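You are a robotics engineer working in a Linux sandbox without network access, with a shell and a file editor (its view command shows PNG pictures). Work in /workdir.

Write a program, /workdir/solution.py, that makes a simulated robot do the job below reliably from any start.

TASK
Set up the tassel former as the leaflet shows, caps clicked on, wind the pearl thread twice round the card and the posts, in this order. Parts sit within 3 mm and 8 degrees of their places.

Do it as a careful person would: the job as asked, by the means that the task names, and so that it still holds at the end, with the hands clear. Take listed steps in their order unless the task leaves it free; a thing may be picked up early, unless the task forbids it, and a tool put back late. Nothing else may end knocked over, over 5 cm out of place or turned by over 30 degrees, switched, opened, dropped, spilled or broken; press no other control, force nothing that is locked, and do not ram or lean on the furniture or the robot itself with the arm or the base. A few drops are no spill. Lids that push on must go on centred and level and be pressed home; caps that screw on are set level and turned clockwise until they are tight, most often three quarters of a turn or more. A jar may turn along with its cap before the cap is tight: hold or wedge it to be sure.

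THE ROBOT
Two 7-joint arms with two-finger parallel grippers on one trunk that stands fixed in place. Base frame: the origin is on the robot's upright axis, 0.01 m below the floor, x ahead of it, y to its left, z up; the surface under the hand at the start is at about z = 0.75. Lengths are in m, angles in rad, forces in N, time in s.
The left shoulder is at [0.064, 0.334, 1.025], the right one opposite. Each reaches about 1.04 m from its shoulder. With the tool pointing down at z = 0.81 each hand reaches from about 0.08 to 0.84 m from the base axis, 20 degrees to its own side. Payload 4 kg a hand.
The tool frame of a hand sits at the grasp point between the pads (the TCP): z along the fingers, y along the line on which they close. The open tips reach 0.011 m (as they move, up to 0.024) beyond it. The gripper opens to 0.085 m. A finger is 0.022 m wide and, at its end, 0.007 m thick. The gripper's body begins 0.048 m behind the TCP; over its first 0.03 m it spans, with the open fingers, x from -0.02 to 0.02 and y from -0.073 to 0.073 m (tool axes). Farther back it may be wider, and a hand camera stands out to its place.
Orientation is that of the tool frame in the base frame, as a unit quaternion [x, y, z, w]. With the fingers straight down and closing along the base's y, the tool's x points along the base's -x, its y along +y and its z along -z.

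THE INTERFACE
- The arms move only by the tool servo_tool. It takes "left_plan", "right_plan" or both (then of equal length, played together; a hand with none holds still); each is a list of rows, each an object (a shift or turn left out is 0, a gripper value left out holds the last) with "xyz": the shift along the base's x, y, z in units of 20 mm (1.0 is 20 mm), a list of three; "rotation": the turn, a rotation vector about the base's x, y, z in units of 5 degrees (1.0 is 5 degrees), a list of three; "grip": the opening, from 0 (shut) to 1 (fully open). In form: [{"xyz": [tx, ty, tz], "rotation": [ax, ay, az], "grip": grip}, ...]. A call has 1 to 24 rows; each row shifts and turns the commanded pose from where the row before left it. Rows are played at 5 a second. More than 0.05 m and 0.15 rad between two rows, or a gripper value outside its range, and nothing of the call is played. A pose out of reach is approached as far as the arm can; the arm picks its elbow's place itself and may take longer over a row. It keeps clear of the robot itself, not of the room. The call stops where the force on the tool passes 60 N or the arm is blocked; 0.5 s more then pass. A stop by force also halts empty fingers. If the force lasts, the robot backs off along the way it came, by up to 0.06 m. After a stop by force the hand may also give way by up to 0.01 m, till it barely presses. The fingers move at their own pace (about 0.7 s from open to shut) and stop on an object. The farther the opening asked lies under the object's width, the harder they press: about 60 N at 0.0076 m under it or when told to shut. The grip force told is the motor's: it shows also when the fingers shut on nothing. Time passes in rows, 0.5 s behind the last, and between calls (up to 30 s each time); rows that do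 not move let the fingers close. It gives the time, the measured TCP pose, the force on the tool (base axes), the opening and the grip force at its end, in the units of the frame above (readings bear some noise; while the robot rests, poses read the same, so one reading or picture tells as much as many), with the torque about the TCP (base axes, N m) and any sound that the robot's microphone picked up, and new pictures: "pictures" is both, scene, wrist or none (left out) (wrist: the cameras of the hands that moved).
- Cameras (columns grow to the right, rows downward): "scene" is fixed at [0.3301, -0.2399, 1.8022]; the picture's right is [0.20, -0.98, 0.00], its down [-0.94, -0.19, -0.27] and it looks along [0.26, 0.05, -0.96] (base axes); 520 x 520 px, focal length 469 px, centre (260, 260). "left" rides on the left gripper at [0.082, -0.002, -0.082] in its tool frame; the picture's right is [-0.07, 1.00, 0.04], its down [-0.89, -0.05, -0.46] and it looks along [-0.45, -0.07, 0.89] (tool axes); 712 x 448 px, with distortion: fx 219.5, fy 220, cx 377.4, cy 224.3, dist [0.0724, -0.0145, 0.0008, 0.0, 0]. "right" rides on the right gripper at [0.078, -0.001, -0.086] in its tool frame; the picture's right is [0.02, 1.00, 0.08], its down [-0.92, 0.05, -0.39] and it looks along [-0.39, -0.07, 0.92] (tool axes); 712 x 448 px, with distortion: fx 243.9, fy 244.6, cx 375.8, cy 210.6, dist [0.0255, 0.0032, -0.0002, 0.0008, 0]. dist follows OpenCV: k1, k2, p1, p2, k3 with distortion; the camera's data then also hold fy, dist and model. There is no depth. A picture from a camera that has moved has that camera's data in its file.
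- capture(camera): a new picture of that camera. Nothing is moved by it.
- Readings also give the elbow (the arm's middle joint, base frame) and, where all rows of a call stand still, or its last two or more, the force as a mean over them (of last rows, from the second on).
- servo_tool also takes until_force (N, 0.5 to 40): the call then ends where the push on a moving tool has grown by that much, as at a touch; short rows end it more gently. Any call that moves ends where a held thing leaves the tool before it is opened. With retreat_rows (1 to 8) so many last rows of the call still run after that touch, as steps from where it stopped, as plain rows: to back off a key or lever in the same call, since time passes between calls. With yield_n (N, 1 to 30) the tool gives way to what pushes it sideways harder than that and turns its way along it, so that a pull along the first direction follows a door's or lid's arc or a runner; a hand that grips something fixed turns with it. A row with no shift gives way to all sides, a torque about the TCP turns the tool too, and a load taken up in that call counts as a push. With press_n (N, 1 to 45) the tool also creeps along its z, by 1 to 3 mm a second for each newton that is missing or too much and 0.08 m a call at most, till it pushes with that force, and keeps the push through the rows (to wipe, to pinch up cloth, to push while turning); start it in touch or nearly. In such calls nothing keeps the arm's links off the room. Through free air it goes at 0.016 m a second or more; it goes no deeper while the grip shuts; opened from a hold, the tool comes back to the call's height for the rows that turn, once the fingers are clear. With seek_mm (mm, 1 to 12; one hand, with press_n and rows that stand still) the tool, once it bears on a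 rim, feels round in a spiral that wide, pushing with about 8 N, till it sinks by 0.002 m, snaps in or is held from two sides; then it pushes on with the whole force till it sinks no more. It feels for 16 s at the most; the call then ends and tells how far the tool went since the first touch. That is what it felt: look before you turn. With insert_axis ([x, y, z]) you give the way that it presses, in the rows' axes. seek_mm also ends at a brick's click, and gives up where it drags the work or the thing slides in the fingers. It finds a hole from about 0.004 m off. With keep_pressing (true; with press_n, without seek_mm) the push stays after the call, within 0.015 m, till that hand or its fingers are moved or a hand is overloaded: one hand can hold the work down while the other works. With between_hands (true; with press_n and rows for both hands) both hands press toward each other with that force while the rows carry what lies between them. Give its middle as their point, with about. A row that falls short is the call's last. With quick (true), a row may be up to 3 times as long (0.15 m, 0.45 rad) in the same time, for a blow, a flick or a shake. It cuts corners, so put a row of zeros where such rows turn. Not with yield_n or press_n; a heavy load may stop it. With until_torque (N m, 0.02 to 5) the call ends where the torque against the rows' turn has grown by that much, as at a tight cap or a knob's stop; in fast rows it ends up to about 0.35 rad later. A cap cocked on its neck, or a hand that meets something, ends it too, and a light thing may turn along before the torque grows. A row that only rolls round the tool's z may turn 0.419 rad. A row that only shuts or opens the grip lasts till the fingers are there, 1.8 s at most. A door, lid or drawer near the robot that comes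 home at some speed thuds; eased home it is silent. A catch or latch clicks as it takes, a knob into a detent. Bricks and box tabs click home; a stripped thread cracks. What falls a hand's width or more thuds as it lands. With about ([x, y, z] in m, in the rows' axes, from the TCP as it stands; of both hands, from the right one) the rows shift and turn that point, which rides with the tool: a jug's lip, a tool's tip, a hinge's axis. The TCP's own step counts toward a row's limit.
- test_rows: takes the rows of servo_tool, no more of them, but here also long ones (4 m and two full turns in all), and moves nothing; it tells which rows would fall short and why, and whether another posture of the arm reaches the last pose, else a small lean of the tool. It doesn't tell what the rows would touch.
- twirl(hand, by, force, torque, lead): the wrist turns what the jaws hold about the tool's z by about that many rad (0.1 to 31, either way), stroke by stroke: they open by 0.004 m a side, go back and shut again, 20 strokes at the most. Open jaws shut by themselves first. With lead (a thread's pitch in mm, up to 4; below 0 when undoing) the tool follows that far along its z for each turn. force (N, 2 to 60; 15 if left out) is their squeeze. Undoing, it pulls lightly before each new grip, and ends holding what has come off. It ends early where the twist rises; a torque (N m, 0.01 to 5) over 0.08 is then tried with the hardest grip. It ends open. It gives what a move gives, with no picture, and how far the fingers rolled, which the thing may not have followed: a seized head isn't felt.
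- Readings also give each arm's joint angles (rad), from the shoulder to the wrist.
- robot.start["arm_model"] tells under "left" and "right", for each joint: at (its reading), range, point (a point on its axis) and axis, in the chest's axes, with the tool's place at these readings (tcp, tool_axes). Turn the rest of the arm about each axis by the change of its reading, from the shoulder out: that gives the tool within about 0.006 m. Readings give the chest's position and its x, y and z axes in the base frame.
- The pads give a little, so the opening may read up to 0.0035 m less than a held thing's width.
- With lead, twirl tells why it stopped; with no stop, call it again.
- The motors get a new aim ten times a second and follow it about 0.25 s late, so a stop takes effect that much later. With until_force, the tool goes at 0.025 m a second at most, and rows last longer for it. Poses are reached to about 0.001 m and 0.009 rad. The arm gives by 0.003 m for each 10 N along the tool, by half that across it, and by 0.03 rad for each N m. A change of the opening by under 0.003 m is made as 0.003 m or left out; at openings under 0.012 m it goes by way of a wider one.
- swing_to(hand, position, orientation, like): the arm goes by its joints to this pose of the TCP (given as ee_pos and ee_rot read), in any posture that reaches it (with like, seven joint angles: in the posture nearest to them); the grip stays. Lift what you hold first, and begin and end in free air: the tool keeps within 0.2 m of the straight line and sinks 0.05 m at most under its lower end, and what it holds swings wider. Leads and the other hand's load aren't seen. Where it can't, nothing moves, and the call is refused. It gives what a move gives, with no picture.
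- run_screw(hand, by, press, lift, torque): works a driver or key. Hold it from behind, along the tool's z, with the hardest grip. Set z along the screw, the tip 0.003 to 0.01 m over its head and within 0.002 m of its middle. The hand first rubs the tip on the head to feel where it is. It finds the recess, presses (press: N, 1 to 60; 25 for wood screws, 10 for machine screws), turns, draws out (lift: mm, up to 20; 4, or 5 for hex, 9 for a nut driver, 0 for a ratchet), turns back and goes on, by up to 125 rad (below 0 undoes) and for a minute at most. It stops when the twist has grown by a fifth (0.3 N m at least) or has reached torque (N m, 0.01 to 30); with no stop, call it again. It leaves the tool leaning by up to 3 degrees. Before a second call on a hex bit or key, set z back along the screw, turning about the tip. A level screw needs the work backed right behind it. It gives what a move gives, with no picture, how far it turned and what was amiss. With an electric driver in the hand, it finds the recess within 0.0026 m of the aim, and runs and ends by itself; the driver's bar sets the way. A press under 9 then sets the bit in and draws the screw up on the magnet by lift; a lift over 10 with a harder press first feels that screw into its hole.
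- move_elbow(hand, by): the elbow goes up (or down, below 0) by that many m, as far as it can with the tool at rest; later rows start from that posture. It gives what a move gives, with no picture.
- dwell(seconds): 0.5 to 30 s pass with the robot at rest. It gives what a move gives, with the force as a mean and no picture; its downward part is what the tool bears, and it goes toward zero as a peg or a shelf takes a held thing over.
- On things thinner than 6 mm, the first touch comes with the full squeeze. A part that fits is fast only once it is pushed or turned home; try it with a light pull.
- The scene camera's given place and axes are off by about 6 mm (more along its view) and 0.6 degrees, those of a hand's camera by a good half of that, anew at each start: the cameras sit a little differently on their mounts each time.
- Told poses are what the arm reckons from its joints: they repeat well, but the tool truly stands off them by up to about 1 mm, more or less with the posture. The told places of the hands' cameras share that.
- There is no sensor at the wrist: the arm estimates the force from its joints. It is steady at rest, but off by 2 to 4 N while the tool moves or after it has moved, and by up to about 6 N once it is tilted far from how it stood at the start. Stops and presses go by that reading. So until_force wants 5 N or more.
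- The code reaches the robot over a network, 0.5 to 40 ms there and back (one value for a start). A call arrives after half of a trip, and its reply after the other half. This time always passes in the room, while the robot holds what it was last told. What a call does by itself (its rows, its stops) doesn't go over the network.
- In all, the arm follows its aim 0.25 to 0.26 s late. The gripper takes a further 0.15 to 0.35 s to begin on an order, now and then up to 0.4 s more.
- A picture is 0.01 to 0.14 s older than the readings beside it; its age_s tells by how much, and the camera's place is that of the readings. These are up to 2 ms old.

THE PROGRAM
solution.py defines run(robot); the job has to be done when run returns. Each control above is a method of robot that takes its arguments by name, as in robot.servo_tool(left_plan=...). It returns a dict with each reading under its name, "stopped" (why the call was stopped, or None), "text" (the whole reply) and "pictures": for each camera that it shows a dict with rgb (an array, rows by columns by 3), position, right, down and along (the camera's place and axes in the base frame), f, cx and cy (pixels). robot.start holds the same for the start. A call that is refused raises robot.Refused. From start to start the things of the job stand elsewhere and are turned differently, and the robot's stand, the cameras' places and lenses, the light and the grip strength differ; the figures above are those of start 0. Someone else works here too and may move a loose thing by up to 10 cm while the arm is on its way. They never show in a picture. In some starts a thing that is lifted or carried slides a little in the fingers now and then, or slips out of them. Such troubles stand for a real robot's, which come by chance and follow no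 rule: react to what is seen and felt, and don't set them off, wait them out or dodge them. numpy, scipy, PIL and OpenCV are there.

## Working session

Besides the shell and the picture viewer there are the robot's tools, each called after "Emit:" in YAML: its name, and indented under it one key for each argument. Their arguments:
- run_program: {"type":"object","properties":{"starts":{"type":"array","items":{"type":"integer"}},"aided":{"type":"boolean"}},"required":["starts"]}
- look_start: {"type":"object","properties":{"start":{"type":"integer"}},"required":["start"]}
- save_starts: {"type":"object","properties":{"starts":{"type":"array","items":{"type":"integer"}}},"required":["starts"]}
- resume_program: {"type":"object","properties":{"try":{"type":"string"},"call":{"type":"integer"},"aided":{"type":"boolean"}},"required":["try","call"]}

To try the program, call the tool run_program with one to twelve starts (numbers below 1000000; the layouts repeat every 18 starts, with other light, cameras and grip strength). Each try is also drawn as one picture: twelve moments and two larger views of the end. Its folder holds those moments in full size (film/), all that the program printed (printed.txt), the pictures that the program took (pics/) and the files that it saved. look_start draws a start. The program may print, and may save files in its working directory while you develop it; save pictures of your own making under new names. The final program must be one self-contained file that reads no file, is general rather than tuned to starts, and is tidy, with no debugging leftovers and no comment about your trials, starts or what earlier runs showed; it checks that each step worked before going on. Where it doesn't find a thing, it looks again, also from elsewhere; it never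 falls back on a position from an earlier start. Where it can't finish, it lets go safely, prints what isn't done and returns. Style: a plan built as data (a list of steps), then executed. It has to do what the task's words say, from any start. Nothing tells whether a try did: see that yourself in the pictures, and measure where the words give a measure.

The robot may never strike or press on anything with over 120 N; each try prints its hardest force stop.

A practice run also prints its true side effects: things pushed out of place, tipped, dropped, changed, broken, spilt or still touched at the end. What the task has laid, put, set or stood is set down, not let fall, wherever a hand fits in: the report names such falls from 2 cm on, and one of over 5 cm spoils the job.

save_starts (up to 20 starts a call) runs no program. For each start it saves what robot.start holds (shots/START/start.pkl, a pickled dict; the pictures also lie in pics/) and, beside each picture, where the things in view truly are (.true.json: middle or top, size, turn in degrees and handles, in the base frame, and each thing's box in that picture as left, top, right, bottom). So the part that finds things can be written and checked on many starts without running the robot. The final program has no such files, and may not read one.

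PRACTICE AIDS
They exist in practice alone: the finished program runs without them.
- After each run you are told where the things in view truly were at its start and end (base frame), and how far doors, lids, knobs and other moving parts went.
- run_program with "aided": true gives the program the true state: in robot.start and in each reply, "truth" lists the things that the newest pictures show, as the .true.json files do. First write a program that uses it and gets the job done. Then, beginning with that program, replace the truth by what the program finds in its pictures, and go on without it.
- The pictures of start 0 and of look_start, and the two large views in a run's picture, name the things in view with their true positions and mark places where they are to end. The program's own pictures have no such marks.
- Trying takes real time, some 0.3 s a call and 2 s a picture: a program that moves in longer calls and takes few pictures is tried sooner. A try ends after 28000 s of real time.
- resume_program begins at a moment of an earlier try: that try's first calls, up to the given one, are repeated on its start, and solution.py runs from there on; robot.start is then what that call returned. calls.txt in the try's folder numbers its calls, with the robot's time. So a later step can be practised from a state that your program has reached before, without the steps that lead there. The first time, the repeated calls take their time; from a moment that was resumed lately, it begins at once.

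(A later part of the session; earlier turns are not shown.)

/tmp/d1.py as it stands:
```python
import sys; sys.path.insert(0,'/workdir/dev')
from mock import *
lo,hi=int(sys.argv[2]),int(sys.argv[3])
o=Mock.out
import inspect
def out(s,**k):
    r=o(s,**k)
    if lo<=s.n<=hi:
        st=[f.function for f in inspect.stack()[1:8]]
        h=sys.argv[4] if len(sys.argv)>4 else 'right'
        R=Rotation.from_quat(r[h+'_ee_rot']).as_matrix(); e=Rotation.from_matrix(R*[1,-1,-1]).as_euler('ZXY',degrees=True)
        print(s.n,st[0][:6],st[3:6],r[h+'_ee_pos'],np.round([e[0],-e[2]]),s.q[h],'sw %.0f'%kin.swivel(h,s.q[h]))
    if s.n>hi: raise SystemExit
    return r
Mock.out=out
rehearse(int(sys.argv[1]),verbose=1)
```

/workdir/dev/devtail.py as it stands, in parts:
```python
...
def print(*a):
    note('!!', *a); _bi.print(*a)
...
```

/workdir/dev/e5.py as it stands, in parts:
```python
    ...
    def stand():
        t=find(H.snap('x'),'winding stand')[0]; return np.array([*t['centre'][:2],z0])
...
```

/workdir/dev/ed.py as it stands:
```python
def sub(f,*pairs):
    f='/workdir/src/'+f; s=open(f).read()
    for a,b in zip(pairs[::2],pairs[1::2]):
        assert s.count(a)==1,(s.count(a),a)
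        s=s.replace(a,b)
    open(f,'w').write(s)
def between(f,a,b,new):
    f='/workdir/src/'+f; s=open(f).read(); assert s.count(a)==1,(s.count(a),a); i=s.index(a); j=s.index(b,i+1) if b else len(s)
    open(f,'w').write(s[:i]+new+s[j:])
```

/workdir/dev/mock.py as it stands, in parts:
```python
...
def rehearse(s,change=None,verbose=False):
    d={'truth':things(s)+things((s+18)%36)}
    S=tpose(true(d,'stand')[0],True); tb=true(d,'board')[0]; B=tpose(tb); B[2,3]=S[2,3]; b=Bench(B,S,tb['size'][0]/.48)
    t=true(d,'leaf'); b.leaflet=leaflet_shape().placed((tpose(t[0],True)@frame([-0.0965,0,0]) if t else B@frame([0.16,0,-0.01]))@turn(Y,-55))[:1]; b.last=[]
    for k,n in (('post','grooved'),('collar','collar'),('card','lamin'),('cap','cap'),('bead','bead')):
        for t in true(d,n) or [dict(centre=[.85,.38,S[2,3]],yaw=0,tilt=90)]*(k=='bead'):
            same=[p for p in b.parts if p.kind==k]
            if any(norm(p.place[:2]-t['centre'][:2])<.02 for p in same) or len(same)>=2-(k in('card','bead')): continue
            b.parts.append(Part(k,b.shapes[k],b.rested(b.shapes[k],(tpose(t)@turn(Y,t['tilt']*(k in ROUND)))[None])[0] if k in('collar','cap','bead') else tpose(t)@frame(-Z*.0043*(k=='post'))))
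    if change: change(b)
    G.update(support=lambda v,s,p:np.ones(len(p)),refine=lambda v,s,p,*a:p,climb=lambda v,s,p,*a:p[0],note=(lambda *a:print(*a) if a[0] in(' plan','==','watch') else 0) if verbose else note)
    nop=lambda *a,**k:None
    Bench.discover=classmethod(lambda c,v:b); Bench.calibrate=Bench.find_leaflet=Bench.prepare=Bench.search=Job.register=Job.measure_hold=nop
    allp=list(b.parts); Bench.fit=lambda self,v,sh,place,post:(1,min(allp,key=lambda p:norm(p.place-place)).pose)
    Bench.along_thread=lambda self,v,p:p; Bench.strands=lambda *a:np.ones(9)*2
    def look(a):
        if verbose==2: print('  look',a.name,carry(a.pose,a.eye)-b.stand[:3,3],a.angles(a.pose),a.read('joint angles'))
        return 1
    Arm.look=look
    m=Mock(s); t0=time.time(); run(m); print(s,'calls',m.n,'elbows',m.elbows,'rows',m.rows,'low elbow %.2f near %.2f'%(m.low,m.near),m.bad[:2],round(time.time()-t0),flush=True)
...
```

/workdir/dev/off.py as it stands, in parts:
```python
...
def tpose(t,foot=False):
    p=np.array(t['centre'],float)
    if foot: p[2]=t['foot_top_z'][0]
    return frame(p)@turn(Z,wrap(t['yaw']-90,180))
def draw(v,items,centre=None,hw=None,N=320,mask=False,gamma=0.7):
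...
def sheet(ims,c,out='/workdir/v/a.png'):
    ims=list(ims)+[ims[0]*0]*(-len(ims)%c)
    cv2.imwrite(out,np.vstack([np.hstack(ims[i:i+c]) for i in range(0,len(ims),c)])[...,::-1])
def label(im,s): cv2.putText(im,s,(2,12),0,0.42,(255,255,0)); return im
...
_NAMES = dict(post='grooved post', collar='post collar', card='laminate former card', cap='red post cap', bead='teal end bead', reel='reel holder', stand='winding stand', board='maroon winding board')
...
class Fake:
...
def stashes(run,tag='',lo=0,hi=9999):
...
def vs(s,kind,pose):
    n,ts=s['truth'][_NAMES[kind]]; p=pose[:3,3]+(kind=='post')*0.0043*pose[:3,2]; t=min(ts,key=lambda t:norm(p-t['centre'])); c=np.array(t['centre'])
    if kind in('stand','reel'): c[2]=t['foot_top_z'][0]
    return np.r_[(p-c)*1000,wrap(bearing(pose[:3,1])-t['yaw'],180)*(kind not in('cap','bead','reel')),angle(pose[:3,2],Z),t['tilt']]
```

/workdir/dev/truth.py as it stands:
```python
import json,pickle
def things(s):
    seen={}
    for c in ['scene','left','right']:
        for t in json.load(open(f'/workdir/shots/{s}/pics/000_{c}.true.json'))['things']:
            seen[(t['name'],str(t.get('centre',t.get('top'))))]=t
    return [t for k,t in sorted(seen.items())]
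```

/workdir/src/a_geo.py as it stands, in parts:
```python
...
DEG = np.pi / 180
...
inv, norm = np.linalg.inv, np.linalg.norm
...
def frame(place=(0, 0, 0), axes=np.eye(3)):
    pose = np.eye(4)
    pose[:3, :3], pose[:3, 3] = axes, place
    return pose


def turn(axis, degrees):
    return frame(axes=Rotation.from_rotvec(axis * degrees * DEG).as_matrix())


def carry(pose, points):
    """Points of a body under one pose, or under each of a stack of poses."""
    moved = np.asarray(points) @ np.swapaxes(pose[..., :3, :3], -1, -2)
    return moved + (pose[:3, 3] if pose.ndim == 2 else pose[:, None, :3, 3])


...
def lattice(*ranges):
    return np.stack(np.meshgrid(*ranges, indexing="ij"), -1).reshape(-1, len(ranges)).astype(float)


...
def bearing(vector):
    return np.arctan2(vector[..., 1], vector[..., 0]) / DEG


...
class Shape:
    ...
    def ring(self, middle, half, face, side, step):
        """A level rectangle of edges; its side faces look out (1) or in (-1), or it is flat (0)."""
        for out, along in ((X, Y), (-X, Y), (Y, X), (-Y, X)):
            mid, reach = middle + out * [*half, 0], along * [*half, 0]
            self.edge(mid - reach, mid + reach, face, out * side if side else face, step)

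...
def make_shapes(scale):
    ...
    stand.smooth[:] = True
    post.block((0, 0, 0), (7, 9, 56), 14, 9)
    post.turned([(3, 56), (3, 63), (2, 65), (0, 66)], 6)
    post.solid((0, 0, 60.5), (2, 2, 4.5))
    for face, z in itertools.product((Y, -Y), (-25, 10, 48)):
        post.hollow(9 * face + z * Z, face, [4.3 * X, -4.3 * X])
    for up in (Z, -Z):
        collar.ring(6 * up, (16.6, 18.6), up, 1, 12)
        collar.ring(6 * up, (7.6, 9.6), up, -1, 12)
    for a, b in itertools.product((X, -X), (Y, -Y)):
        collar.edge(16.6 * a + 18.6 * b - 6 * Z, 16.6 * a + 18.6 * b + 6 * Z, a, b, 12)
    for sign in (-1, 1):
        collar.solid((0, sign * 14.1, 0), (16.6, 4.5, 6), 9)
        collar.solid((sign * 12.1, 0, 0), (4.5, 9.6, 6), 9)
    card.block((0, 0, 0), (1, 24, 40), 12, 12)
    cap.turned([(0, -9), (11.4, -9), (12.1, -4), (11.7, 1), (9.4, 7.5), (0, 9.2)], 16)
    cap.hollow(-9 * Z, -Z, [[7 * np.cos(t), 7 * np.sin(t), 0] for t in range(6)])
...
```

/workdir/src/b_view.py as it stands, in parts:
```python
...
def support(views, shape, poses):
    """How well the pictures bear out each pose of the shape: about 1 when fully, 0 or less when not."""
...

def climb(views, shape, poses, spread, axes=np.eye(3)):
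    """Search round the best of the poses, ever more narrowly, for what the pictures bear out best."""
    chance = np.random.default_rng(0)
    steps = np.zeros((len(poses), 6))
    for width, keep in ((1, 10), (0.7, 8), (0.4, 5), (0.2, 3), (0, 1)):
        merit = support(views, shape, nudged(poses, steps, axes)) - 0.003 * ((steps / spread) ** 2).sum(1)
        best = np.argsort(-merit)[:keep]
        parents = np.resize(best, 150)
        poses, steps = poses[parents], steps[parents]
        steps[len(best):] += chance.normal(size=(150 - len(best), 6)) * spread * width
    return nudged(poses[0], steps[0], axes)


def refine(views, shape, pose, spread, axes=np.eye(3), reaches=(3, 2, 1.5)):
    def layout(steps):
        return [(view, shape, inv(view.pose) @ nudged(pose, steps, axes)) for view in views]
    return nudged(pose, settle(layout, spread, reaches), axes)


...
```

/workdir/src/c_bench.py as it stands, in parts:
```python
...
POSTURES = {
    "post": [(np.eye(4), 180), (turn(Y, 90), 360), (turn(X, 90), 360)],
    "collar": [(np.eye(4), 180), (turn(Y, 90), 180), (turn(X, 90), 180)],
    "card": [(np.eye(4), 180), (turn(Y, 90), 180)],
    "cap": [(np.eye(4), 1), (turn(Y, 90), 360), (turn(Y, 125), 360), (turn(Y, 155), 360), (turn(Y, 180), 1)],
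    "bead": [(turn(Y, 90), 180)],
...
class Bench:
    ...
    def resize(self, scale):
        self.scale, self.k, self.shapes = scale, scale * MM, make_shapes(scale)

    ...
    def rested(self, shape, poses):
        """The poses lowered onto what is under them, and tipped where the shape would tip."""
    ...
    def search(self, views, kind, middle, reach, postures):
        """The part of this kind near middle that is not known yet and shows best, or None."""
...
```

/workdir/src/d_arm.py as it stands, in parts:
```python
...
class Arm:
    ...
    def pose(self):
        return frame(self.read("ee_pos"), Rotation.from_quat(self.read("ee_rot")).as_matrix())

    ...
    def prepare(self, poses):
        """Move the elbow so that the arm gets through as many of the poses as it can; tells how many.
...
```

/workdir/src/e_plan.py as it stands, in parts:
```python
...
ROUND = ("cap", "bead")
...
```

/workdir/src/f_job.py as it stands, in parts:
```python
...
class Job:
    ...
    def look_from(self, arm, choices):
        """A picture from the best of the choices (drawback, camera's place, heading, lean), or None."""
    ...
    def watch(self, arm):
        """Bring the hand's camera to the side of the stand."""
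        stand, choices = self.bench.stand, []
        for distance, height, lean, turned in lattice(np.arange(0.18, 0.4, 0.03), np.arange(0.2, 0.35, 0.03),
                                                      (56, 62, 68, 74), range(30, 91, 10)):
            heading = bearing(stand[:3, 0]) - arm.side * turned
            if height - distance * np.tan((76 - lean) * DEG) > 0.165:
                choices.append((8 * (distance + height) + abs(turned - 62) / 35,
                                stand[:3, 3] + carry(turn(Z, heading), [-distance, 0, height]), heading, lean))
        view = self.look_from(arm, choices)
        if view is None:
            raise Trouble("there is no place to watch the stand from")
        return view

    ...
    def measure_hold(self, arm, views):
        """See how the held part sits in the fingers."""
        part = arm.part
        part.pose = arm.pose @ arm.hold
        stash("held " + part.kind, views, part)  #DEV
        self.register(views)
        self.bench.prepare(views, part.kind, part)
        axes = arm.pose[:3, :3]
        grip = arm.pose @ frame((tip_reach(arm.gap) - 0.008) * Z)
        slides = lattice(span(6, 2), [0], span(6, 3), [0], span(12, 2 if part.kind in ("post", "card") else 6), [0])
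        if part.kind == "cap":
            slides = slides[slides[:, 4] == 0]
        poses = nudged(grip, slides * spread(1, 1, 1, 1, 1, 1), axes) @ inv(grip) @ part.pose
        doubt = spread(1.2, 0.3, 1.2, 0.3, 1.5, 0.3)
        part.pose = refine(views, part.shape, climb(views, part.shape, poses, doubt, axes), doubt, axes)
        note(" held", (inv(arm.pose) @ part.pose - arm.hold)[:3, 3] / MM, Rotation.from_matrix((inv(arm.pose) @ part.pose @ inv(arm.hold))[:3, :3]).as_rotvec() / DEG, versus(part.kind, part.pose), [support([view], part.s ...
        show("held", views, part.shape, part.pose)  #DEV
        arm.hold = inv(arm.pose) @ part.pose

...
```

```bash
cd /workdir/dev && python3 /tmp/d1.py 2 27 51 left | cut -c1-170;  python3 /tmp/d1.py 0 27 36 left | cut -c1-170; python3 /tmp/d1.py 7 27 34 left | cut -c1-170
```

```text
== find the things
== right post in its socket
 plan True right 0.1821795965429645 [-4. 30.  0.] 30.0 30.950000000000006 0
27 servo_ ['go', 'pick', 'fetch'] [0.47 0.34 0.99] [-0. 22.] [-1.15  0.67 -1.72  2.04  1.02  1.05 -0.96] sw 51
28 servo_ ['travel', 'mount', 'attempt'] [0.47 0.34 0.99] [-0. 22.] [-1.15  0.67 -1.72  2.04  1.02  1.05 -0.96] sw 51
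29 move_e ['move', 'travel', 'look_from'] [0.47 0.34 0.99] [-0. 22.] [-1.11  0.77 -1.8   2.04  1.1   1.18 -1.04] sw 60
30 servo_ ['travel', 'look_from', 'watch'] [0.55 0.18 0.94] [-46.  48.] [-0.89  1.16 -1.64  2.16  1.74  0.69 -0.75] sw 76
31 servo_ ['travel', 'look_from', 'watch'] [0.58 0.11 0.92] [-63.  58.] [-0.81  1.39 -1.57  1.99  1.55  0.49 -0.17] sw 83
32 servo_ ['travel', 'look_from', 'watch'] [0.59 0.09 0.92] [-68.  61.] [-0.77  1.5  -1.6   1.9   1.38  0.51  0.13] sw 89
33 servo_ ['travel', 'look_from', 'watch'] [0.6  0.07 0.91] [-74.  64.] [-0.71  1.63 -1.67  1.79  1.25  0.6   0.4 ] sw 97
34 move_e ['move', 'travel', 'look_from'] [0.6  0.07 0.91] [-74.  64.] [-0.72  1.55 -1.58  1.79  1.12  0.5   0.48] sw 90
35 servo_ ['travel', 'look_from', 'watch'] [0.61 0.05 0.91] [-80.  68.] [-0.65  1.69 -1.68  1.66  1.04  0.64  0.7 ] sw 99
36 move_e ['move', 'travel', 'look_from'] [0.61 0.05 0.91] [-80.  68.] [-0.66  1.5  -1.44  1.66  0.58  0.46  1.04] sw 82
37 servo_ ['travel', 'look_from', 'watch'] [0.63 0.01 0.84] [-91.  74.] [-0.5   1.8  -1.59  1.31  0.57  0.79  1.35] sw 98
38 servo_ ['go', 'lower', 'mount'] [0.63 0.01 0.84] [-91.  74.] [-0.5   1.8  -1.59  1.31  0.57  0.79  1.35] sw 98
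39 servo_ ['lower', 'mount', 'attempt'] [0.63 0.01 0.84] [-91.  74.] [-0.5   1.8  -1.59  1.31  0.57  0.79  1.35] sw 98
40 servo_ ['release', 'mount', 'attempt'] [0.63 0.01 0.84] [-91.  74.] [-0.5   1.8  -1.59  1.31  0.57  0.79  1.35] sw 98
41 servo_ ['release', 'mount', 'attempt'] [0.63 0.01 0.84] [-91.  74.] [-0.5   1.8  -1.59  1.31  0.57  0.79  1.35] sw 98
42 move_e ['move', 'travel', 'park'] [0.63 0.01 0.84] [-91.  74.] [-0.39  1.41 -0.9   1.32 -0.56  0.8   2.12] sw 53
43 servo_ ['travel', 'park', 'look_round'] [0.63 0.01 0.89] [-91.  74.] [-0.4   1.32 -0.92  1.35 -0.58  0.82  2.06] sw 51
44 move_e ['move', 'travel', 'park'] [0.63 0.01 0.89] [-91.  74.] [-0.5   1.72 -1.62  1.34  0.57  0.8   1.27] sw 98
45 servo_ ['travel', 'park', 'look_round'] [0.62 0.03 0.9 ] [-85.  71.] [-0.59  1.64 -1.55  1.51  0.61  0.64  1.13] sw 92
46 servo_ ['travel', 'park', 'look_round'] [0.61 0.05 0.91] [-80.  68.] [-0.66  1.53 -1.47  1.66  0.65  0.48  0.99] sw 84
47 move_e ['move', 'travel', 'park'] [0.61 0.05 0.91] [-80.  68.] [-0.66  1.67 -1.65  1.66  1.    0.62  0.73] sw 98
48 servo_ ['travel', 'park', 'look_round'] [0.6  0.07 0.91] [-74.  64.] [-0.72  1.53 -1.55  1.79  1.08  0.47  0.51] sw 88
49 move_e ['move', 'travel', 'park'] [0.6  0.07 0.91] [-74.  64.] [-0.71  1.64 -1.68  1.79  1.26  0.61  0.39] sw 98
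50 servo_ ['travel', 'park', 'look_round'] [0.47 0.34 0.99] [-0. 22.] [-1.15  0.66 -1.71  2.04  1.01  1.05 -0.95] sw 51
51 servo_ ['travel', 'look_from', 'look_round'] [0.47 0.34 0.99] [-0. 22.] [-1.15  0.66 -1.71  2.04  1.01  1.05 -0.95] sw 51
== find the things
== right post in its socket
 plan True right 0.03661245023213297 [-9. 30.  0.] 30.0 30.6875 0
27 servo_ ['pick', 'fetch', 'mount'] [0.47 0.34 0.99] [-0. 22.] [-1.09  0.81 -1.83  2.04  1.13  1.23 -1.07] sw 63
28 servo_ ['go', 'pick', 'fetch'] [0.47 0.34 0.99] [-0. 22.] [-1.09  0.81 -1.83  2.04  1.13  1.23 -1.07] sw 63
29 servo_ ['travel', 'mount', 'attempt'] [0.47 0.34 0.99] [-0. 22.] [-1.09  0.81 -1.83  2.04  1.13  1.23 -1.07] sw 63
30 servo_ ['travel', 'look_from', 'watch'] [ 0.53 -0.12  0.91] [-58.  56.] [-0.15  1.24 -1.36  1.96  2.34  0.7  -1.34] sw 69
31 servo_ ['go', 'lower', 'mount'] [ 0.53 -0.12  0.91] [-58.  56.] [-0.15  1.24 -1.36  1.96  2.34  0.7  -1.34] sw 69
32 servo_ ['lower', 'mount', 'attempt'] [ 0.53 -0.12  0.91] [-58.  56.] [-0.15  1.24 -1.36  1.96  2.34  0.7  -1.34] sw 69
33 servo_ ['release', 'mount', 'attempt'] [ 0.53 -0.12  0.91] [-58.  56.] [-0.15  1.24 -1.36  1.96  2.34  0.7  -1.34] sw 69
34 servo_ ['release', 'mount', 'attempt'] [ 0.53 -0.12  0.91] [-58.  56.] [-0.15  1.24 -1.36  1.96  2.34  0.7  -1.34] sw 69
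35 servo_ ['travel', 'park', 'look_round'] [0.47 0.34 0.99] [-0. 22.] [-1.11  0.77 -1.79  2.04  1.1   1.17 -1.04] sw 59
36 servo_ ['travel', 'look_from', 'look_round'] [0.47 0.34 0.99] [-0. 22.] [-1.11  0.77 -1.79  2.04  1.1   1.17 -1.04] sw 59
== find the things
== right post in its socket
 plan True right 1.7685439812118098 [89. 20.  0.] 20.0 27.09583333333333 0
27 servo_ ['pick', 'fetch', 'mount'] [0.47 0.34 0.99] [ 0. 22.] [-1.15  0.66 -1.71  2.04  1.    1.04 -0.95] sw 50
28 servo_ ['go', 'pick', 'fetch'] [0.47 0.34 0.99] [ 0. 22.] [-1.15  0.66 -1.71  2.04  1.    1.04 -0.95] sw 50
29 move_e ['move', 'travel', 'mount'] [0.47 0.34 0.99] [ 0. 22.] [-1.15  0.66 -1.71  2.04  1.    1.04 -0.95] sw 50
30 servo_ ['travel', 'mount', 'attempt'] [0.47 0.34 0.99] [ 0. 22.] [-1.15  0.66 -1.71  2.04  1.    1.04 -0.95] sw 50
31 move_e ['move', 'travel', 'look_from'] [0.47 0.34 0.99] [-0. 22.] [-0.98  1.03 -2.    2.04  1.26  1.52 -1.21] sw 82
32 servo_ ['travel', 'look_from', 'watch'] [0.58 0.03 0.9 ] [-55.  56.] [-0.53  1.54 -1.67  2.05  2.12  0.86 -0.78] sw 94
33 servo_ ['go', 'lower', 'mount'] [0.58 0.03 0.9 ] [-55.  56.] [-0.53  1.54 -1.67  2.05  2.12  0.86 -0.78] sw 94
34 servo_ ['lower', 'mount', 'attempt'] [0.58 0.03 0.9 ] [-55.  56.] [-0.53  1.54 -1.67  2.05  2.12  0.86 -0.78] sw 94
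```

```bash
cd /workdir/dev && python3 - <<'E'
from ed import *
between('f_job.py','        for distance, height, lean, turned in lattice(','        view = self.look_from(arm, choices)','''        for distance, height, lean, turned in lattice(np.arange(0.18, 0.4, 0.03), np.arange(0.2, 0.35, 0.03),
                                                      (50, 56, 62, 68), range(30, 91, 10)):
            direction = bearing(stand[:3, 0]) - arm.side * turned
            heading = np.clip(direction, -50, 50)
            top_in_sight = height - distance * np.cos((direction - heading) * DEG) * np.tan((76 - lean) * DEG)
            if top_in_sight > 0.165 and abs(direction - heading) < 33:
                choices.append((8 * (distance + height) + abs(turned - 62) / 35,
                                stand[:3, 3] + carry(turn(Z, direction), [-distance, 0, height]), heading, lean))
''')
sub('../dev/mock.py',"Bench.fit=lambda self,v,sh,place,post:(1,min(allp,key=lambda p:norm(p.place-place)).pose)","Bench.fit=lambda self,v,sh,place,post:(1,(lambda p:self.rested(sh,p.pose[None])[0] if p.kind in ROUND else p.pose)(min(allp,key=lambda p:norm(p.place-place))))")
E
(python3 mock.py 0 1 2 3 4 5 6 7 8 > /tmp/m0.txt 2>&1 & python3 mock.py 9 10 11 12 13 14 15 16 17 > /tmp/m1.txt 2>&1; wait); cat /tmp/m0.txt /tmp/m1.txt | cut -c1-220 | grep -v "^The former" | uniq -c
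```

```text
      1 0 calls 199 elbows 25 rows 1944 low elbow 1.01 near 0.15 [] 27
      1 1 calls 191 elbows 17 rows 1892 low elbow 1.01 near 0.15 [] 25
      1 2 calls 188 elbows 15 rows 1825 low elbow 1.03 near 0.14 [] 29
      1 3 calls 195 elbows 18 rows 1877 low elbow 0.98 near 0.16 [] 28
      1 4 calls 191 elbows 11 rows 1800 low elbow 1.01 near 0.15 [] 34
      1 5 calls 188 elbows 14 rows 1893 low elbow 1.01 near 0.14 [] 32
      1 6 calls 204 elbows 18 rows 1956 low elbow 1.02 near 0.15 [] 29
      1 7 calls 194 elbows 16 rows 1858 low elbow 1.02 near 0.12 [] 26
      1 8 calls 181 elbows 14 rows 1818 low elbow 1.04 near 0.15 [] 26
      1 9 calls 183 elbows 18 rows 1841 low elbow 1.01 near 0.16 [] 24
      1 10 calls 189 elbows 15 rows 1864 low elbow 1.03 near 0.14 [] 27
      1 11 calls 188 elbows 13 rows 1811 low elbow 1.03 near 0.12 [] 26
      1 12 calls 188 elbows 11 rows 1888 low elbow 1.01 near 0.15 [] 28
      1 13 calls 188 elbows 13 rows 1812 low elbow 0.99 near 0.15 [] 30
      1 14 calls 209 elbows 16 rows 2181 low elbow 1.01 near 0.15 [] 34
      1 15 calls 187 elbows 14 rows 1885 low elbow 1.00 near 0.14 [] 31
      1 16 calls 193 elbows 16 rows 1941 low elbow 1.01 near 0.15 [] 28
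      1 17 calls 191 elbows 19 rows 1808 low elbow 1.06 near 0.11 [] 24
```

```bash
cd /workdir/dev && cat t13.py t14.py; for r in 0 1 3 4 6 7; do echo "--- $r"; grep -E "SEATED| held| click" ../runs/010_start$r/log.txt | cut -c1-150 | head -30; done
```

```text
import pickle,sys,numpy as np
from kin import *
np.set_printoptions(precision=2,suppress=True,linewidth=200)
def sim(h,q,rows,sub=2,lam=1e-4,w=1):
    p,R,_,_=fk(h,q)
    for r in rows:
        for i in range(sub):
            p=p+np.array(r.get('xyz',[0,0,0]))*.02/sub; R=Rot.from_rotvec(np.radians(np.array(r.get('rotation',[0,0,0.]))*5/sub)).as_matrix()@R
            for _ in range(2):
                t,Q,P,A=fk(h,q); J=np.r_[np.cross(A,t-P).T,w*A.T]; e=np.r_[p-t,w*Rot.from_matrix(R@Q.T).as_rotvec()]
                q=q+J.T@np.linalg.solve(J@J.T+lam*np.eye(6),e)
    return q
R=pickle.load(open('/workdir/runs/010_start7/rec.pkl','rb'))
q={h:np.array(R[0][2][h+'_joint angles']) for h in('left','right')}; t=0
for n,(name,kw,r) in enumerate(R[:110]):
    if name in('start','capture'): continue
    h=kw.get('hand') or ('left' if 'left_plan' in kw else 'right'); q1=np.array(r[h+'_joint angles'])
    if np.abs(q1-q[h]).max()>0.25:
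        print(n,name[:5],h[0],q1,'sw',round(swivel(h,q1)),*(['err',round(np.abs(sim(h,q[h],kw[h+'_plan'])-q1).max(),2)] if name=='servo_tool' else [kw.get('by','')]))
    q[h]=q1
for h in('left','right'):
    _,Rt,P,A=fk(h,np.zeros(7)); print(P.round(4).tolist(),A.round(3).tolist(),_,Rt.round(3).tolist())
from off import *
fk=Fake('010_7'); job=Job(fk)
for n in (1,2,5,12,27,30,42):
    job.right.reading.update(fk.R[n][2])
    for a in job.arms:
        J,E=a.postures(a.pose[None],np.arange(-10,120,.5)); i=norm(E[0]-a.read('elbow'),axis=1).argmin()
        print(n,a.name,J[0,i]-a.read('joint angles'),E[0,i]-a.read('elbow'),a.twisted)
--- 0
#47  held [-0.29 -0.08 0.01] [0.02 -0.06 -0.15] <0.8 0.7 -0.4 y-0 t0/0> [0.41 0.63]
#53  held [-0.56 0.01 0.48] [0.16 -0.34 -0.01] <1.0 0.6 -0.8 y1 t0/1> [0.51 0.60]
#61  SEATED post <1.6 2.6 -1.7 y0 t0/0> [-0.04 0.24 -0.32] [0.76]
#73    heard/stop thud stopped in row 12 (right hand): the held thing left the tool
#120 !! Not done: left post in its socket; collar on the right post; collar on the left post; card in the grooves; cap clicked on the right post; cap 
--- 1
#46  held [-3.7 -0.05 6.8] [-0.35 2.2 -0.11] <-0.3 0.2 -7.6 y-0 t2/0> [0.43 0.62]
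#49  held [1.56 0.16 -4.0] [0.15 -2.2 0.09] <-0.4 -0.0 -3.3 y-0 t2/2> [0.57 0.67]
#52  held [1.80 0.22 -2.7] [-0.27 -0.30 0.04] <-0.1 -0.2 -0.4 y0 t0/0> [0.44 0.64]
#60  SEATED post <-0.2 -0.6 2.8 y1 t0/0> [-0.44 -0.40 3.5] [0.75]
#71  held [-1.79 0.30 3.5] [-0.11 0.31 0.07] <0.5 -0.6 -1.0 y-0 t1/0> [0.42 0.62]
#74  held [0.87 0.20 -0.09] [-0.17 0.04 0.07] <0.1 -0.7 -0.6 y0 t0/1> [0.48 0.65]
#82  SEATED post <-0.2 -0.6 2.7 y1 t0/0> [-0.48 -0.34 3.4] [0.74]
#93  held [-3.7 -0.19 6.3] [-0.13 1.14 -0.32] <-0.6 -0.6 -4.3 y0 t2/1> [0.52 0.66]
#96  held [0.23 0.18 0.12] [0.26 -0.24 0.09] <-0.3 0.3 -4.3 y0 t0/1> [0.40 0.67]
#104  SEATED post <0.3 0.8 1.6 y1 t1/0> [-0.01 0.08 2.3] [0.73]
#118  held [-3.8 0.32 7.4] [-0.79 1.61 -0.02] <-0.2 -0.1 -8.2 y-0 t2/0> [0.46 0.72]
#121  held [2.3 0.05 -4.7] [0.09 -0.99 0.22] <-0.4 -0.5 -2.7 y0 t1/2> [0.45 0.77]
#124  held [1.25 -0.20 -1.81] [-0.01 -0.33 -0.09] <-0.2 -0.5 -1.4 y-1 t1/1> [0.48 0.75]
#132  SEATED post <-0.1 0.5 2.2 y0 t1/0> [0.01 0.17 2.7] [0.56]
#159 !! Not done: collar on the right post; collar on the left post; card in the grooves; cap clicked on the right post; cap clicked on the left post;
--- 3
#53  SEATED post <-50.5 110.1 25.9 y9 t1/0> [0.84 -0.36 11.8] [-0.24]
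#74  SEATED post <-50.8 110.8 13.6 y8 t3/0> [-0.34 -0.11 -0.49] [-0.19]
#93  SEATED post <-67.0 149.3 13.8 y2 t3/0> [-0.39 -0.72 -0.26] [-0.17]
#114  SEATED post <-65.6 149.4 13.8 y2 t2/0> [0.58 0.01 -0.29] [-0.20]
#115 !! Not done: right post in its socket; left post in its socket; collar on the right post; collar on the left post; card in the grooves; cap click
--- 4
#56  SEATED post <-55.9 117.2 13.6 y12 t2/0> [-1.23 0.39 -0.56] [-0.23]
#78  SEATED post <-55.0 117.1 13.8 y13 t2/0> [-0.09 0.04 -0.45] [-0.27]
#100  SEATED post <-54.6 115.7 19.3 y13 t2/0> [-0.28 -1.10 5.0] [-0.27]
#122  SEATED post <-55.4 115.6 19.1 y13 t2/0> [-0.69 -1.39 4.8] [-0.27]
#123 !! Not done: right post in its socket; left post in its socket; collar on the right post; collar on the left post; card in the grooves; cap click
--- 6
#48  held [1.21 0.24 -2.3] [0.32 -0.52 0.21] <1.0 -0.7 2.6 y0 t1/0> [0.45 0.67]
#58  SEATED post <1.1 -0.3 -0.6 y1 t0/0> [-0.15 0.21 0.17] [0.68]
#73  held [1.89 0.15 -2.5] [0.19 -0.24 0.17] <0.8 -0.4 1.8 y1 t0/1> [0.49 0.80]
#83  SEATED post <0.7 0.4 -0.7 y1 t0/0> [-0.05 -0.00 -0.07] [0.72]
#97  held [-0.71 0.35 -0.14] [-0.05 -3.2 -0.10] <0.5 -0.7 -1.3 y-0 t3/1> [0.82 0.52]
#109  SEATED collar <0.7 -0.7 -0.6 y-1 t1/0> [0.24 0.04 0.01] [0.48]
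#126  SEATED collar <3.0 57.7 1.9 y-0 t1/0> [0.33 1.40 2.5] [-0.06]
#139  SEATED collar <2.9 58.1 2.3 y0 t1/0> [0.06 1.69 2.9] [-0.08]
#146  SEATED collar <3.2 57.5 1.6 y-1 t1/0> [0.46 1.14 2.3] [-0.06]
#153  SEATED collar <3.8 58.3 0.9 y0 t1/0> [1.12 1.98 1.58] [-0.07]
#154 !! Not done: collar on the left post; card in the grooves; cap clicked on the right post; cap clicked on the left post; thread wound twice round
--- 7
#55  SEATED post <-57.6 81.8 33.5 y5 t1/0> [-0.44 -0.49 18.0] [-0.28]
#69  held [-7.4 0.15 0.90] [0.33 -13.3 0.15] <-0.8 3.3 13.8 y-0 t13/14> [0.32 0.49]
#72  held [-14.2 -0.33 2.4] [0.18 -14.1 0.07] <-0.2 0.9 1.4 y-0 t14/14> [0.33 0.77]
#75  held [-5.8 0.89 -6.0] [-0.16 -9.2 -0.72] <-0.2 0.0 -1.1 y1 t10/11> [0.53 0.78]
#78  held [-0.78 -0.11 -2.8] [-0.25 -4.4 -0.48] <-0.5 -0.1 -0.5 y0 t4/4> [0.38 0.76]
#85  held [-2.2 0.18 -0.40] [-0.13 0.15 -0.11] <-0.2 -2.1 -1.2 y1 t1/1> [0.31 0.78]
#103  held [1.40 0.06 -0.47] [-0.22 -1.74 -0.12] <0.5 -0.9 0.0 y0 t2/1> [0.39 0.76]
#106  held [0.80 -0.69 1.53] [0.22 1.77 0.10] <-0.0 -0.4 -0.2 y0 t2/2> [0.39 0.81]
#109  held [2.2 -0.08 -0.92] [0.20 -1.31 0.04] <-0.6 0.3 2.4 y1 t1/1> [0.40 0.80]
#112  held [-2.3 0.15 -0.03] [0.13 0.30 -0.10] <0.0 -1.0 0.1 y1 t0/1> [0.38 0.78]
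#145  SEATED post <1.0 0.2 0.6 y-1 t0/0> [0.14 0.02 -0.14] [0.70]
#159  held [-1.46 0.06 2.3] [-0.19 0.18 0.09] <0.6 -0.2 -2.7 y0 t1/0> [0.41 0.77]
#162  held [-0.54 -0.10 -3.4] [-0.12 -2.2 0.17] <-1.5 -0.0 -0.1 y-1 t2/0> [0.37 0.56]
#165  held [1.95 -0.05 1.27] [0.05 1.72 0.09] <0.8 0.5 -0.4 y-1 t1/2> [0.36 0.79]
#168  held [-0.11 -0.04 -0.36] [0.08 -0.22 -0.03] <0.6 0.3 1.0 y-0 t0/1> [0.45 0.81]
#178  SEATED post <0.7 0.5 0.1 y-0 t0/0> [0.34 -0.11 -0.25] [0.72]
#193  held [-0.50 0.17 0.20] [-0.01 -0.09 -0.21] <1.2 -0.4 -0.3 y0 t0/1> [0.94 0.53]
#204  SEATED collar <0.3 0.4 0.2 y-0 t1/0> [0.14 0.34 -0.04] [0.49]
#223  held [-1.92 0.08 6.0] [0.07 -3.4 0.09] <1.3 0.5 -1.3 y1 t4/1> [0.84 0.44]
#226  held [-0.43 0.19 -0.21] [-0.06 -3.2 -0.18] <0.1 0.0 -1.1 y1 t3/3> [0.72 0.53]
#238  SEATED collar <1.0 0.0 0.3 y1 t2/0> [-0.49 0.54 0.14] [0.48]
#252  held [-3.9 0.02 7.2] [-0.19 1.01 -0.45] <1.1 -2.5 3.9 y-0 t2/3> [0.06 0.77]
#255  held [-1.08 0.04 5.5] [0.32 1.83 -0.14] <0.5 -1.1 -1.4 y0 t2/2> [0.06 0.87]
#258  held [0.45 -0.13 -0.57] [0.06 -0.32 -0.06] <0.4 -0.7 -0.6 y1 t0/1> [0.04 0.92]
#264  held [-0.41 0.55 0.00] [0.66 0.22 -0.04] <1.5 -1.2 -0.2 y1 t1/1> [0.08 0.91]
#281  SEATED card <0.6 0.6 -0.1 y-0 t1/1> [0.44 0.58 -0.16] [0.69]
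#281 == cap clicked on the right post
#299  held [0.44 -0.13 0.32] [-0.13 -1.75 0.30] <1.0 0.9 -1.5 y-0 t2/1> [0.97 -0.04]
#303  click snap [4.2 0.50 -7.7] [-3.0 -0.20 4.4] stopped in row 14 (right hand): the force on the tool changed by as much as was asked; the commanded
#311  SEATED cap <0.7 -0.3 -1.7 y0 t0/0> [0.48 -0.10 -0.30] [1.15]
```

```bash
cd /workdir/dev && cat > t15.py <<'E'
from off import *
# t15.py run tag lo hi : draw true pose over stashed views
def truepose(s,part):
    n,ts=s['truth'][_NAMES[part.kind]]; t=min(ts,key=lambda t:norm(part.place-t['centre'])); return tpose(t)@frame(-Z*.0043*(part.kind=='post')),t
from off import _NAMES
if __name__=='__main__':
  ims=[]
  for a in sys.argv[1:]:
    run,tag,lo,hi=a.split(':')
    for s,job,V,part in stashes(run,tag,int(lo),int(hi)):
        T,t=truepose(s,part); print(s['n'],job.bench.scale,t['size'],t['tilt'])
        job.bench.prepare(V,part.kind,part)
        for v in V: ims.append(label(draw(v,[(part.shape,T)],T[:3,3],max(.03,1.25*np.abs(part.shape.skin).max()),400),f'{run} {v.n}'))
  sheet(ims,4)
E
python3 t15.py 010_1:held:46:46 010_1:seated:55:61
```

```text
46 0.9526050634085803 [0.017, 0.013, 0.115] 0
60 0.9526050634085803 [0.017, 0.013, 0.115] 0
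```

View /workdir/v/a.png

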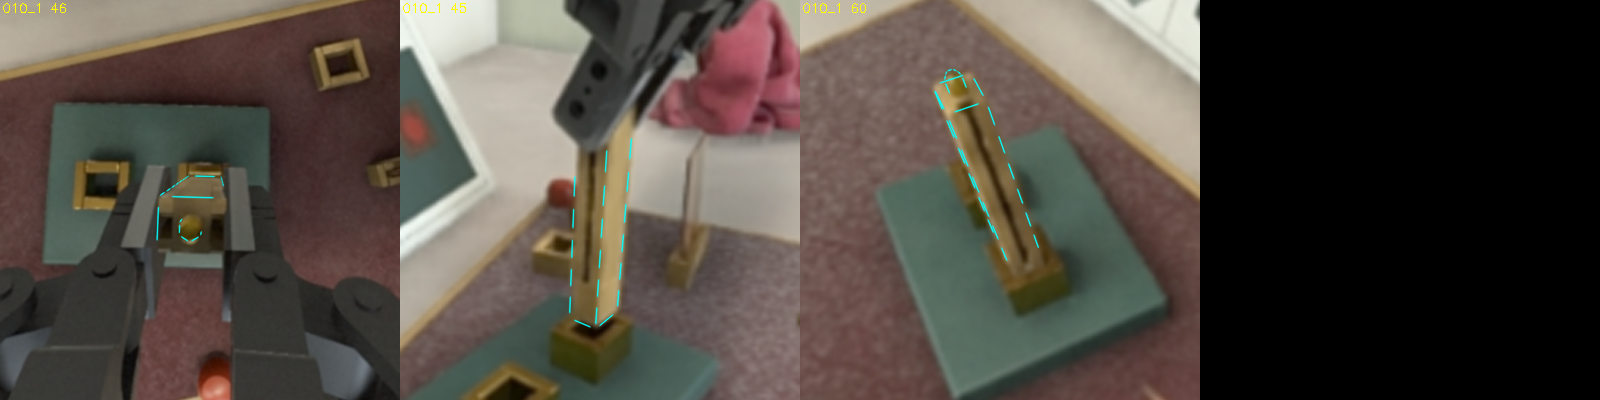

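```bash
cd /workdir/dev && python3 - <<'E'
from ed import *
sub('b_view.py','''def climb(views, shape, poses, spread, axes=np.eye(3)):
    """Search round the best of the poses, ever more narrowly, for what the pictures bear out best."""
    chance = np.random.default_rng(0)
    steps = np.zeros((len(poses), 6))
''','''def climb(views, shape, poses, spread, axes=np.eye(3), unlikely=0):
    """Search round the best of the poses, ever more narrowly, for what the pictures bear out best."""
    chance = np.random.default_rng(0)
    steps, unlikely = np.zeros((len(poses), 6)), np.zeros(len(poses)) + unlikely
''','''        best = np.argsort(-merit)[:keep]
        parents = np.resize(best, 150)
        poses, steps = poses[parents], steps[parents]
''','''        best = np.argsort(unlikely - merit)[:keep]
        parents = np.resize(best, 150)
        poses, steps, unlikely = poses[parents], steps[parents], unlikely[parents]
''')
sub('f_job.py','''        part.pose = refine(views, part.shape, climb(views, part.shape, poses, doubt, axes), doubt, axes)
''','''        unlikely = 0.09 * np.tanh(norm(slides * [1, 1, 1, 0, 0.5, 0], axis=1) / 6)
        part.pose = refine(views, part.shape, climb(views, part.shape, poses, doubt, axes, unlikely), doubt, axes)
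''')
E
cat > t16.py <<'E'
from off import *
import off
def go(kinds,runs=('010_0','010_1','010_6','010_7')):
  for kind in kinds:
    for run in runs:
      for s,job,V,part in stashes(run,'held '+kind):
        arm=[a for a in job.arms if a.part][0]; p0=part.pose.copy(); e0=vs(s,kind,p0)
        job.measure_hold(arm,V)
        print(kind,run,s['n'],'before',e0[:5].round(1),'after',vs(s,kind,part.pose).round(1),np.array([support([v],part.shape,part.pose[None])[0] for v in V]))
if __name__=='__main__': go(sys.argv[1].split(','),*([sys.argv[2:]] if sys.argv[2:] else []))
E
python3 t16.py post,collar,card,cap
```

```text
post 010_0 47 before [ 1.1  0.6 -0.3 -0.2  0.2] after [ 0.8  0.7 -0.4 -0.   0.3  0. ] [0.41 0.63]
post 010_0 53 before [ 1.2  0.7 -0.1  0.5  0.2] after [ 1.   0.6 -0.6  0.4  0.6  1. ] [0.52 0.6 ]
post 010_1 46 before [-0.3  0.1  0.2  0.   0.1] after [-0.4  0.2 -1.  -0.1  0.2  0. ] [0.4  0.63]
post 010_1 49 before [-0.   0.1 -7.6 -0.1  0.1] after [-0.8  0.3 -7.6  0.   1.6  2. ] [0.53 0.65]
post 010_1 52 before [-0.3  0.1 -3.6  0.5  0.3] after [-0.  -0.5 -1.4  0.9  0.2  0. ] [0.39 0.64]
post 010_1 71 before [ 0.3 -0.2  2.9 -0.1  0.5] after [ 0.5 -0.5  1.8 -0.2  0.5  0. ] [0.41 0.61]
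post 010_1 74 before [-0.6 -0.3 -1.1  0.2  0.2] after [ 0.1 -0.7 -0.7  0.2  0.3  1. ] [0.48 0.65]
post 010_1 93 before [-0.6 -0.8  3.  -0.1  0.6] after [-0.5 -0.6  0.2 -0.   1.   1. ] [0.43 0.62]
post 010_1 96 before [-0.5  0.6 -4.3  0.   0. ] after [-0.3  0.3 -4.1  0.1  0.4  1. ] [0.4  0.67]
post 010_1 118 before [-0.4  0.2  0.2  0.2  0.1] after [-0.4  0.3  0.1  0.2  0.2  0. ] [0.37 0.72]
post 010_1 121 before [-0.2 -0.5 -7.9  0.3  0.2] after [-0.6 -0.4 -8.6  0.2  0.5  2. ] [0.57 0.73]
post 010_1 124 before [-0.4 -0.6 -3.6 -0.8  0.2] after [-0.2 -0.7 -1.5 -0.7  0.2  1. ] [0.48 0.76]
post 010_6 48 before [ 1.1 -0.5  0.   0.3  0.4] after [ 1.  -0.8 -0.9  0.4  0.5  0. ] [0.47 0.67]
post 010_6 73 before [ 0.4 -0.3 -1.3  0.6  0.3] after [ 0.7 -0.4 -1.2  0.5  0.7  1. ] [0.45 0.77]
post 010_7 69 before [-1.5  8.9 17.3 -0.1  0.5] after [-0.2  2.9 14.1 -0.1 15.4 14. ] [0.49 0.55]
post 010_7 72 before [-0.9 10.3 11.4  0.   0.5] after [-0.2  0.9  1.4 -0.1 13.7 14. ] [0.33 0.77]
post 010_7 75 before [-1.6  7.6 -0.9  0.7  0.5] after [-0.7  0.9  0.7  0.7 10.5 11. ] [0.57 0.79]
post 010_7 78 before [-0.6  2.3 -1.3  0.1  1. ] after [-0.5 -0.3 -0.7  0.1  4.1  4. ] [0.38 0.77]
post 010_7 85 before [-0.4 -0.7  0.5  0.7  0.4] after [-0.9 -0.9  0.2  0.9  0.4  1. ] [0.38 0.8 ]
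post 010_7 103 before [ 0.4 -1.3 -1.5  0.2  0.2] after [ 0.5 -0.9 -0.6  0.3  1.3  1. ] [0.39 0.78]
post 010_7 106 before [ 0.8 -1.9 -0.2  0.1  0.3] after [ 0.6 -1.2 -0.4  0.2  1.   2. ] [0.35 0.79]
post 010_7 109 before [-0.5 -0.1  0.   0.7  0.2] after [-0.6 -0.1  0.6  0.6  0.6  1. ] [0.36 0.81]
post 010_7 112 before [-0.2  0.2  2.1  0.8  0.5] after [ 0.  -1.   0.5  1.   0.4  1. ] [0.34 0.77]
post 010_7 159 before [ 0.8 -0.2  0.1  0.4  0.5] after [ 0.5 -0.2  0.4  0.5  0.6  0. ] [0.39 0.79]
post 010_7 162 before [ 0.5  0.  -2.8 -0.3  0.4] after [-1.1  0.   0.1 -0.4  2.5  0. ] [0.33 0.48]
post 010_7 165 before [-1.4  0.2 -0.3 -0.7  0.3] after [ 0.7  0.5 -0.3 -0.6  1.6  2. ] [0.42 0.79]
post 010_7 168 before [ 0.9  0.3  0.8 -0.2  0.5] after [ 0.7  0.3  1.1 -0.2  0.4  1. ] [0.45 0.81]
collar 010_6 97 before [ 1.1 -0.4 -0.9 -0.5  0.3] after [ 0.5 -0.8 -0.9 -0.2  1.1  1. ] [0.83 0.48]
collar 010_7 193 before [ 1.4 -0.2  0.2  0.2  0.2] after [ 1.2 -0.5 -0.3  0.1  0.2  1. ] [0.94 0.53]
collar 010_7 223 before [-1.1  0.4  4.6  1.2  0.3] after [ 1.3  0.5 -1.3  1.2  3.7  1. ] [0.84 0.44]
collar 010_7 226 before [ 0.6  0.2 -1.   0.9  0. ] after [ 0.5 -0.  -0.3  1.   2.   3. ] [0.74 0.52]
card 010_7 252 before [ 1.  -1.5 12.1 -0.5  0.8] after [ 1.1 -2.5  4.  -0.1  1.9  3. ] [0.06 0.77]
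card 010_7 255 before [ 0.6 -1.9  4.1 -0.1  0.3] after [ 0.5 -1.  -1.3  0.   1.8  2. ] [0.06 0.87]
card 010_7 258 before [ 0.5 -0.9 -1.3  0.7  0.1] after [ 0.1 -0.3 -0.5  0.9  0.5  1. ] [0.05 0.93]
card 010_7 264 before [ 1.  -0.9 -0.1  0.7  0.2] after [ 1.6 -1.3 -0.3  0.7  0.7  1. ] [0.07 0.91]
cap 010_7 299 before [ 0.8  0.4 -1.3 -0.   0.2] after [ 1.   0.8 -1.7 -0.   1.4  1. ] [ 0.98 -0.04]
```

```bash
cd /workdir/dev && python3 t15.py 010_6:held:97:97 010_7:held:223:223
```

```text
97 0.9562478416581832 [0.036, 0.032, 0.011] 1
223 0.9349626706768885 [0.035, 0.031, 0.011] 1
```

View /workdir/v/a.png

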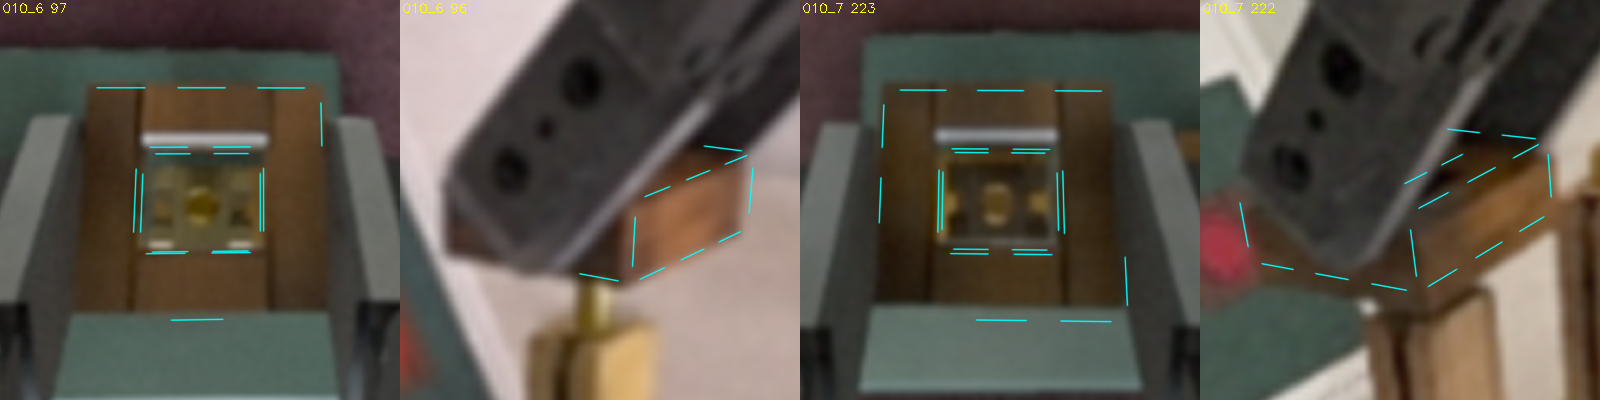

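```bash
cd /workdir/dev && python3 - <<'E'
from ed import *
sub('a_geo.py','collar.ring(6 * up, (7.6, 9.6), up, -1, 12)','collar.ring(4.5 * up, (7.6, 9.6), up, -1, 12)')
E
python3 t16.py collar; cat > t17.py <<'E'
from off import *
from off import _NAMES
ims=[]
for run in sys.argv[2:]:
  kind=sys.argv[1]
  for s,job,V,part in stashes(run,'survey'):
    b=job.bench; R=Fake(run).R; ts=[t for x in R[:s['n']+1] for t in x[2].get('truth',[]) if t['name']==_NAMES[kind] and 'centre' in t]; t=ts[0]; T=tpose(t)
    b.prepare(V,kind); print(run,t['centre'],t['yaw'],carry(inv(b.board),T[:3,3])/b.k,support(V,b.shapes[kind],T[None]),np.array([support([v],b.shapes[kind],T[None])[0] for v in V]))
    p=b.search(V,kind,b.board[:3,3],0.42,POSTURES[kind][:1]); print(np.array(b.last))
    if run==sys.argv[2]: ims+=[draw(v,[(b.shapes[kind],T)],T[:3,3],.06,200) for v in V]
sheet(ims,8)
E
python3 t17.py card 010_0 010_1 010_3 010_4 010_6 010_7
```

```text
collar 010_6 97 before [ 1.1 -0.4 -0.9 -0.5  0.3] after [ 0.7 -0.8 -0.9 -0.2  0.6  1. ] [0.82 0.47]
collar 010_7 193 before [ 1.4 -0.2  0.2  0.2  0.2] after [ 1.2 -0.5 -0.3  0.2  0.2  1. ] [0.95 0.52]
collar 010_7 223 before [-1.1  0.4  4.6  1.2  0.3] after [ 1.2  0.5 -1.2  1.   3.5  1. ] [0.85 0.45]
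collar 010_7 226 before [ 0.6  0.2 -1.   0.9  0. ] after [ 0.3  0.  -0.2  0.8  1.3  3. ] [0.78 0.54]
010_0 [0.606, -0.401, 0.796] -86.0 [  -3.91 -168.96   41.63] [0.15] [0.02 0.09 0.06 0.05 0.23 0.03]
[ 0.37  0.24  0.32  0.36  0.2   0.17  0.14  0.1   0.08  0.07  0.03 -0.08 -0.12]
010_1 [0.588, -0.334, 0.797] -91.0 [  -3.1  -167.26   40.43] [0.15] [0.12 0.1  0.02 0.07 0.18 0.03]
[0.3  0.31 0.29 0.31 0.26 0.16 0.11 0.1  0.02]
010_3 [0.613, -0.268, 0.781] -88.0 [  -2.43 -168.12   40.89] [0.43] [0.3  0.33 0.13 0.25 0.33 0.14]
[ 0.49  0.35  0.37  0.37  0.34  0.3   0.16  0.08  0.02 -0.04]
010_4 [0.711, -0.261, 0.79] -86.0 [  -2.52 -167.54   41.64] [0.46] [0.42 0.54 0.19 0.14 0.24 0.34 0.04]
[ 0.55  0.45  0.23  0.14  0.08  0.05 -0.01 -0.04 -0.12]
010_6 [0.658, -0.312, 0.787] -91.0 [  -3.14 -168.59   40.97] [0.45] [0.35 0.51 0.27 0.03 0.24 0.3  0.09]
[0.58 0.57 0.49 0.37 0.27 0.23 0.15 0.15 0.08]
010_7 [0.661, -0.231, 0.792] -91.0 [  -3.82 -168.97   39.84] [0.35] [ 0.3   0.45  0.1   0.09  0.17  0.23 -0.  ]
[0.33 0.51 0.28 0.31 0.29 0.24 0.16 0.11 0.01]
```

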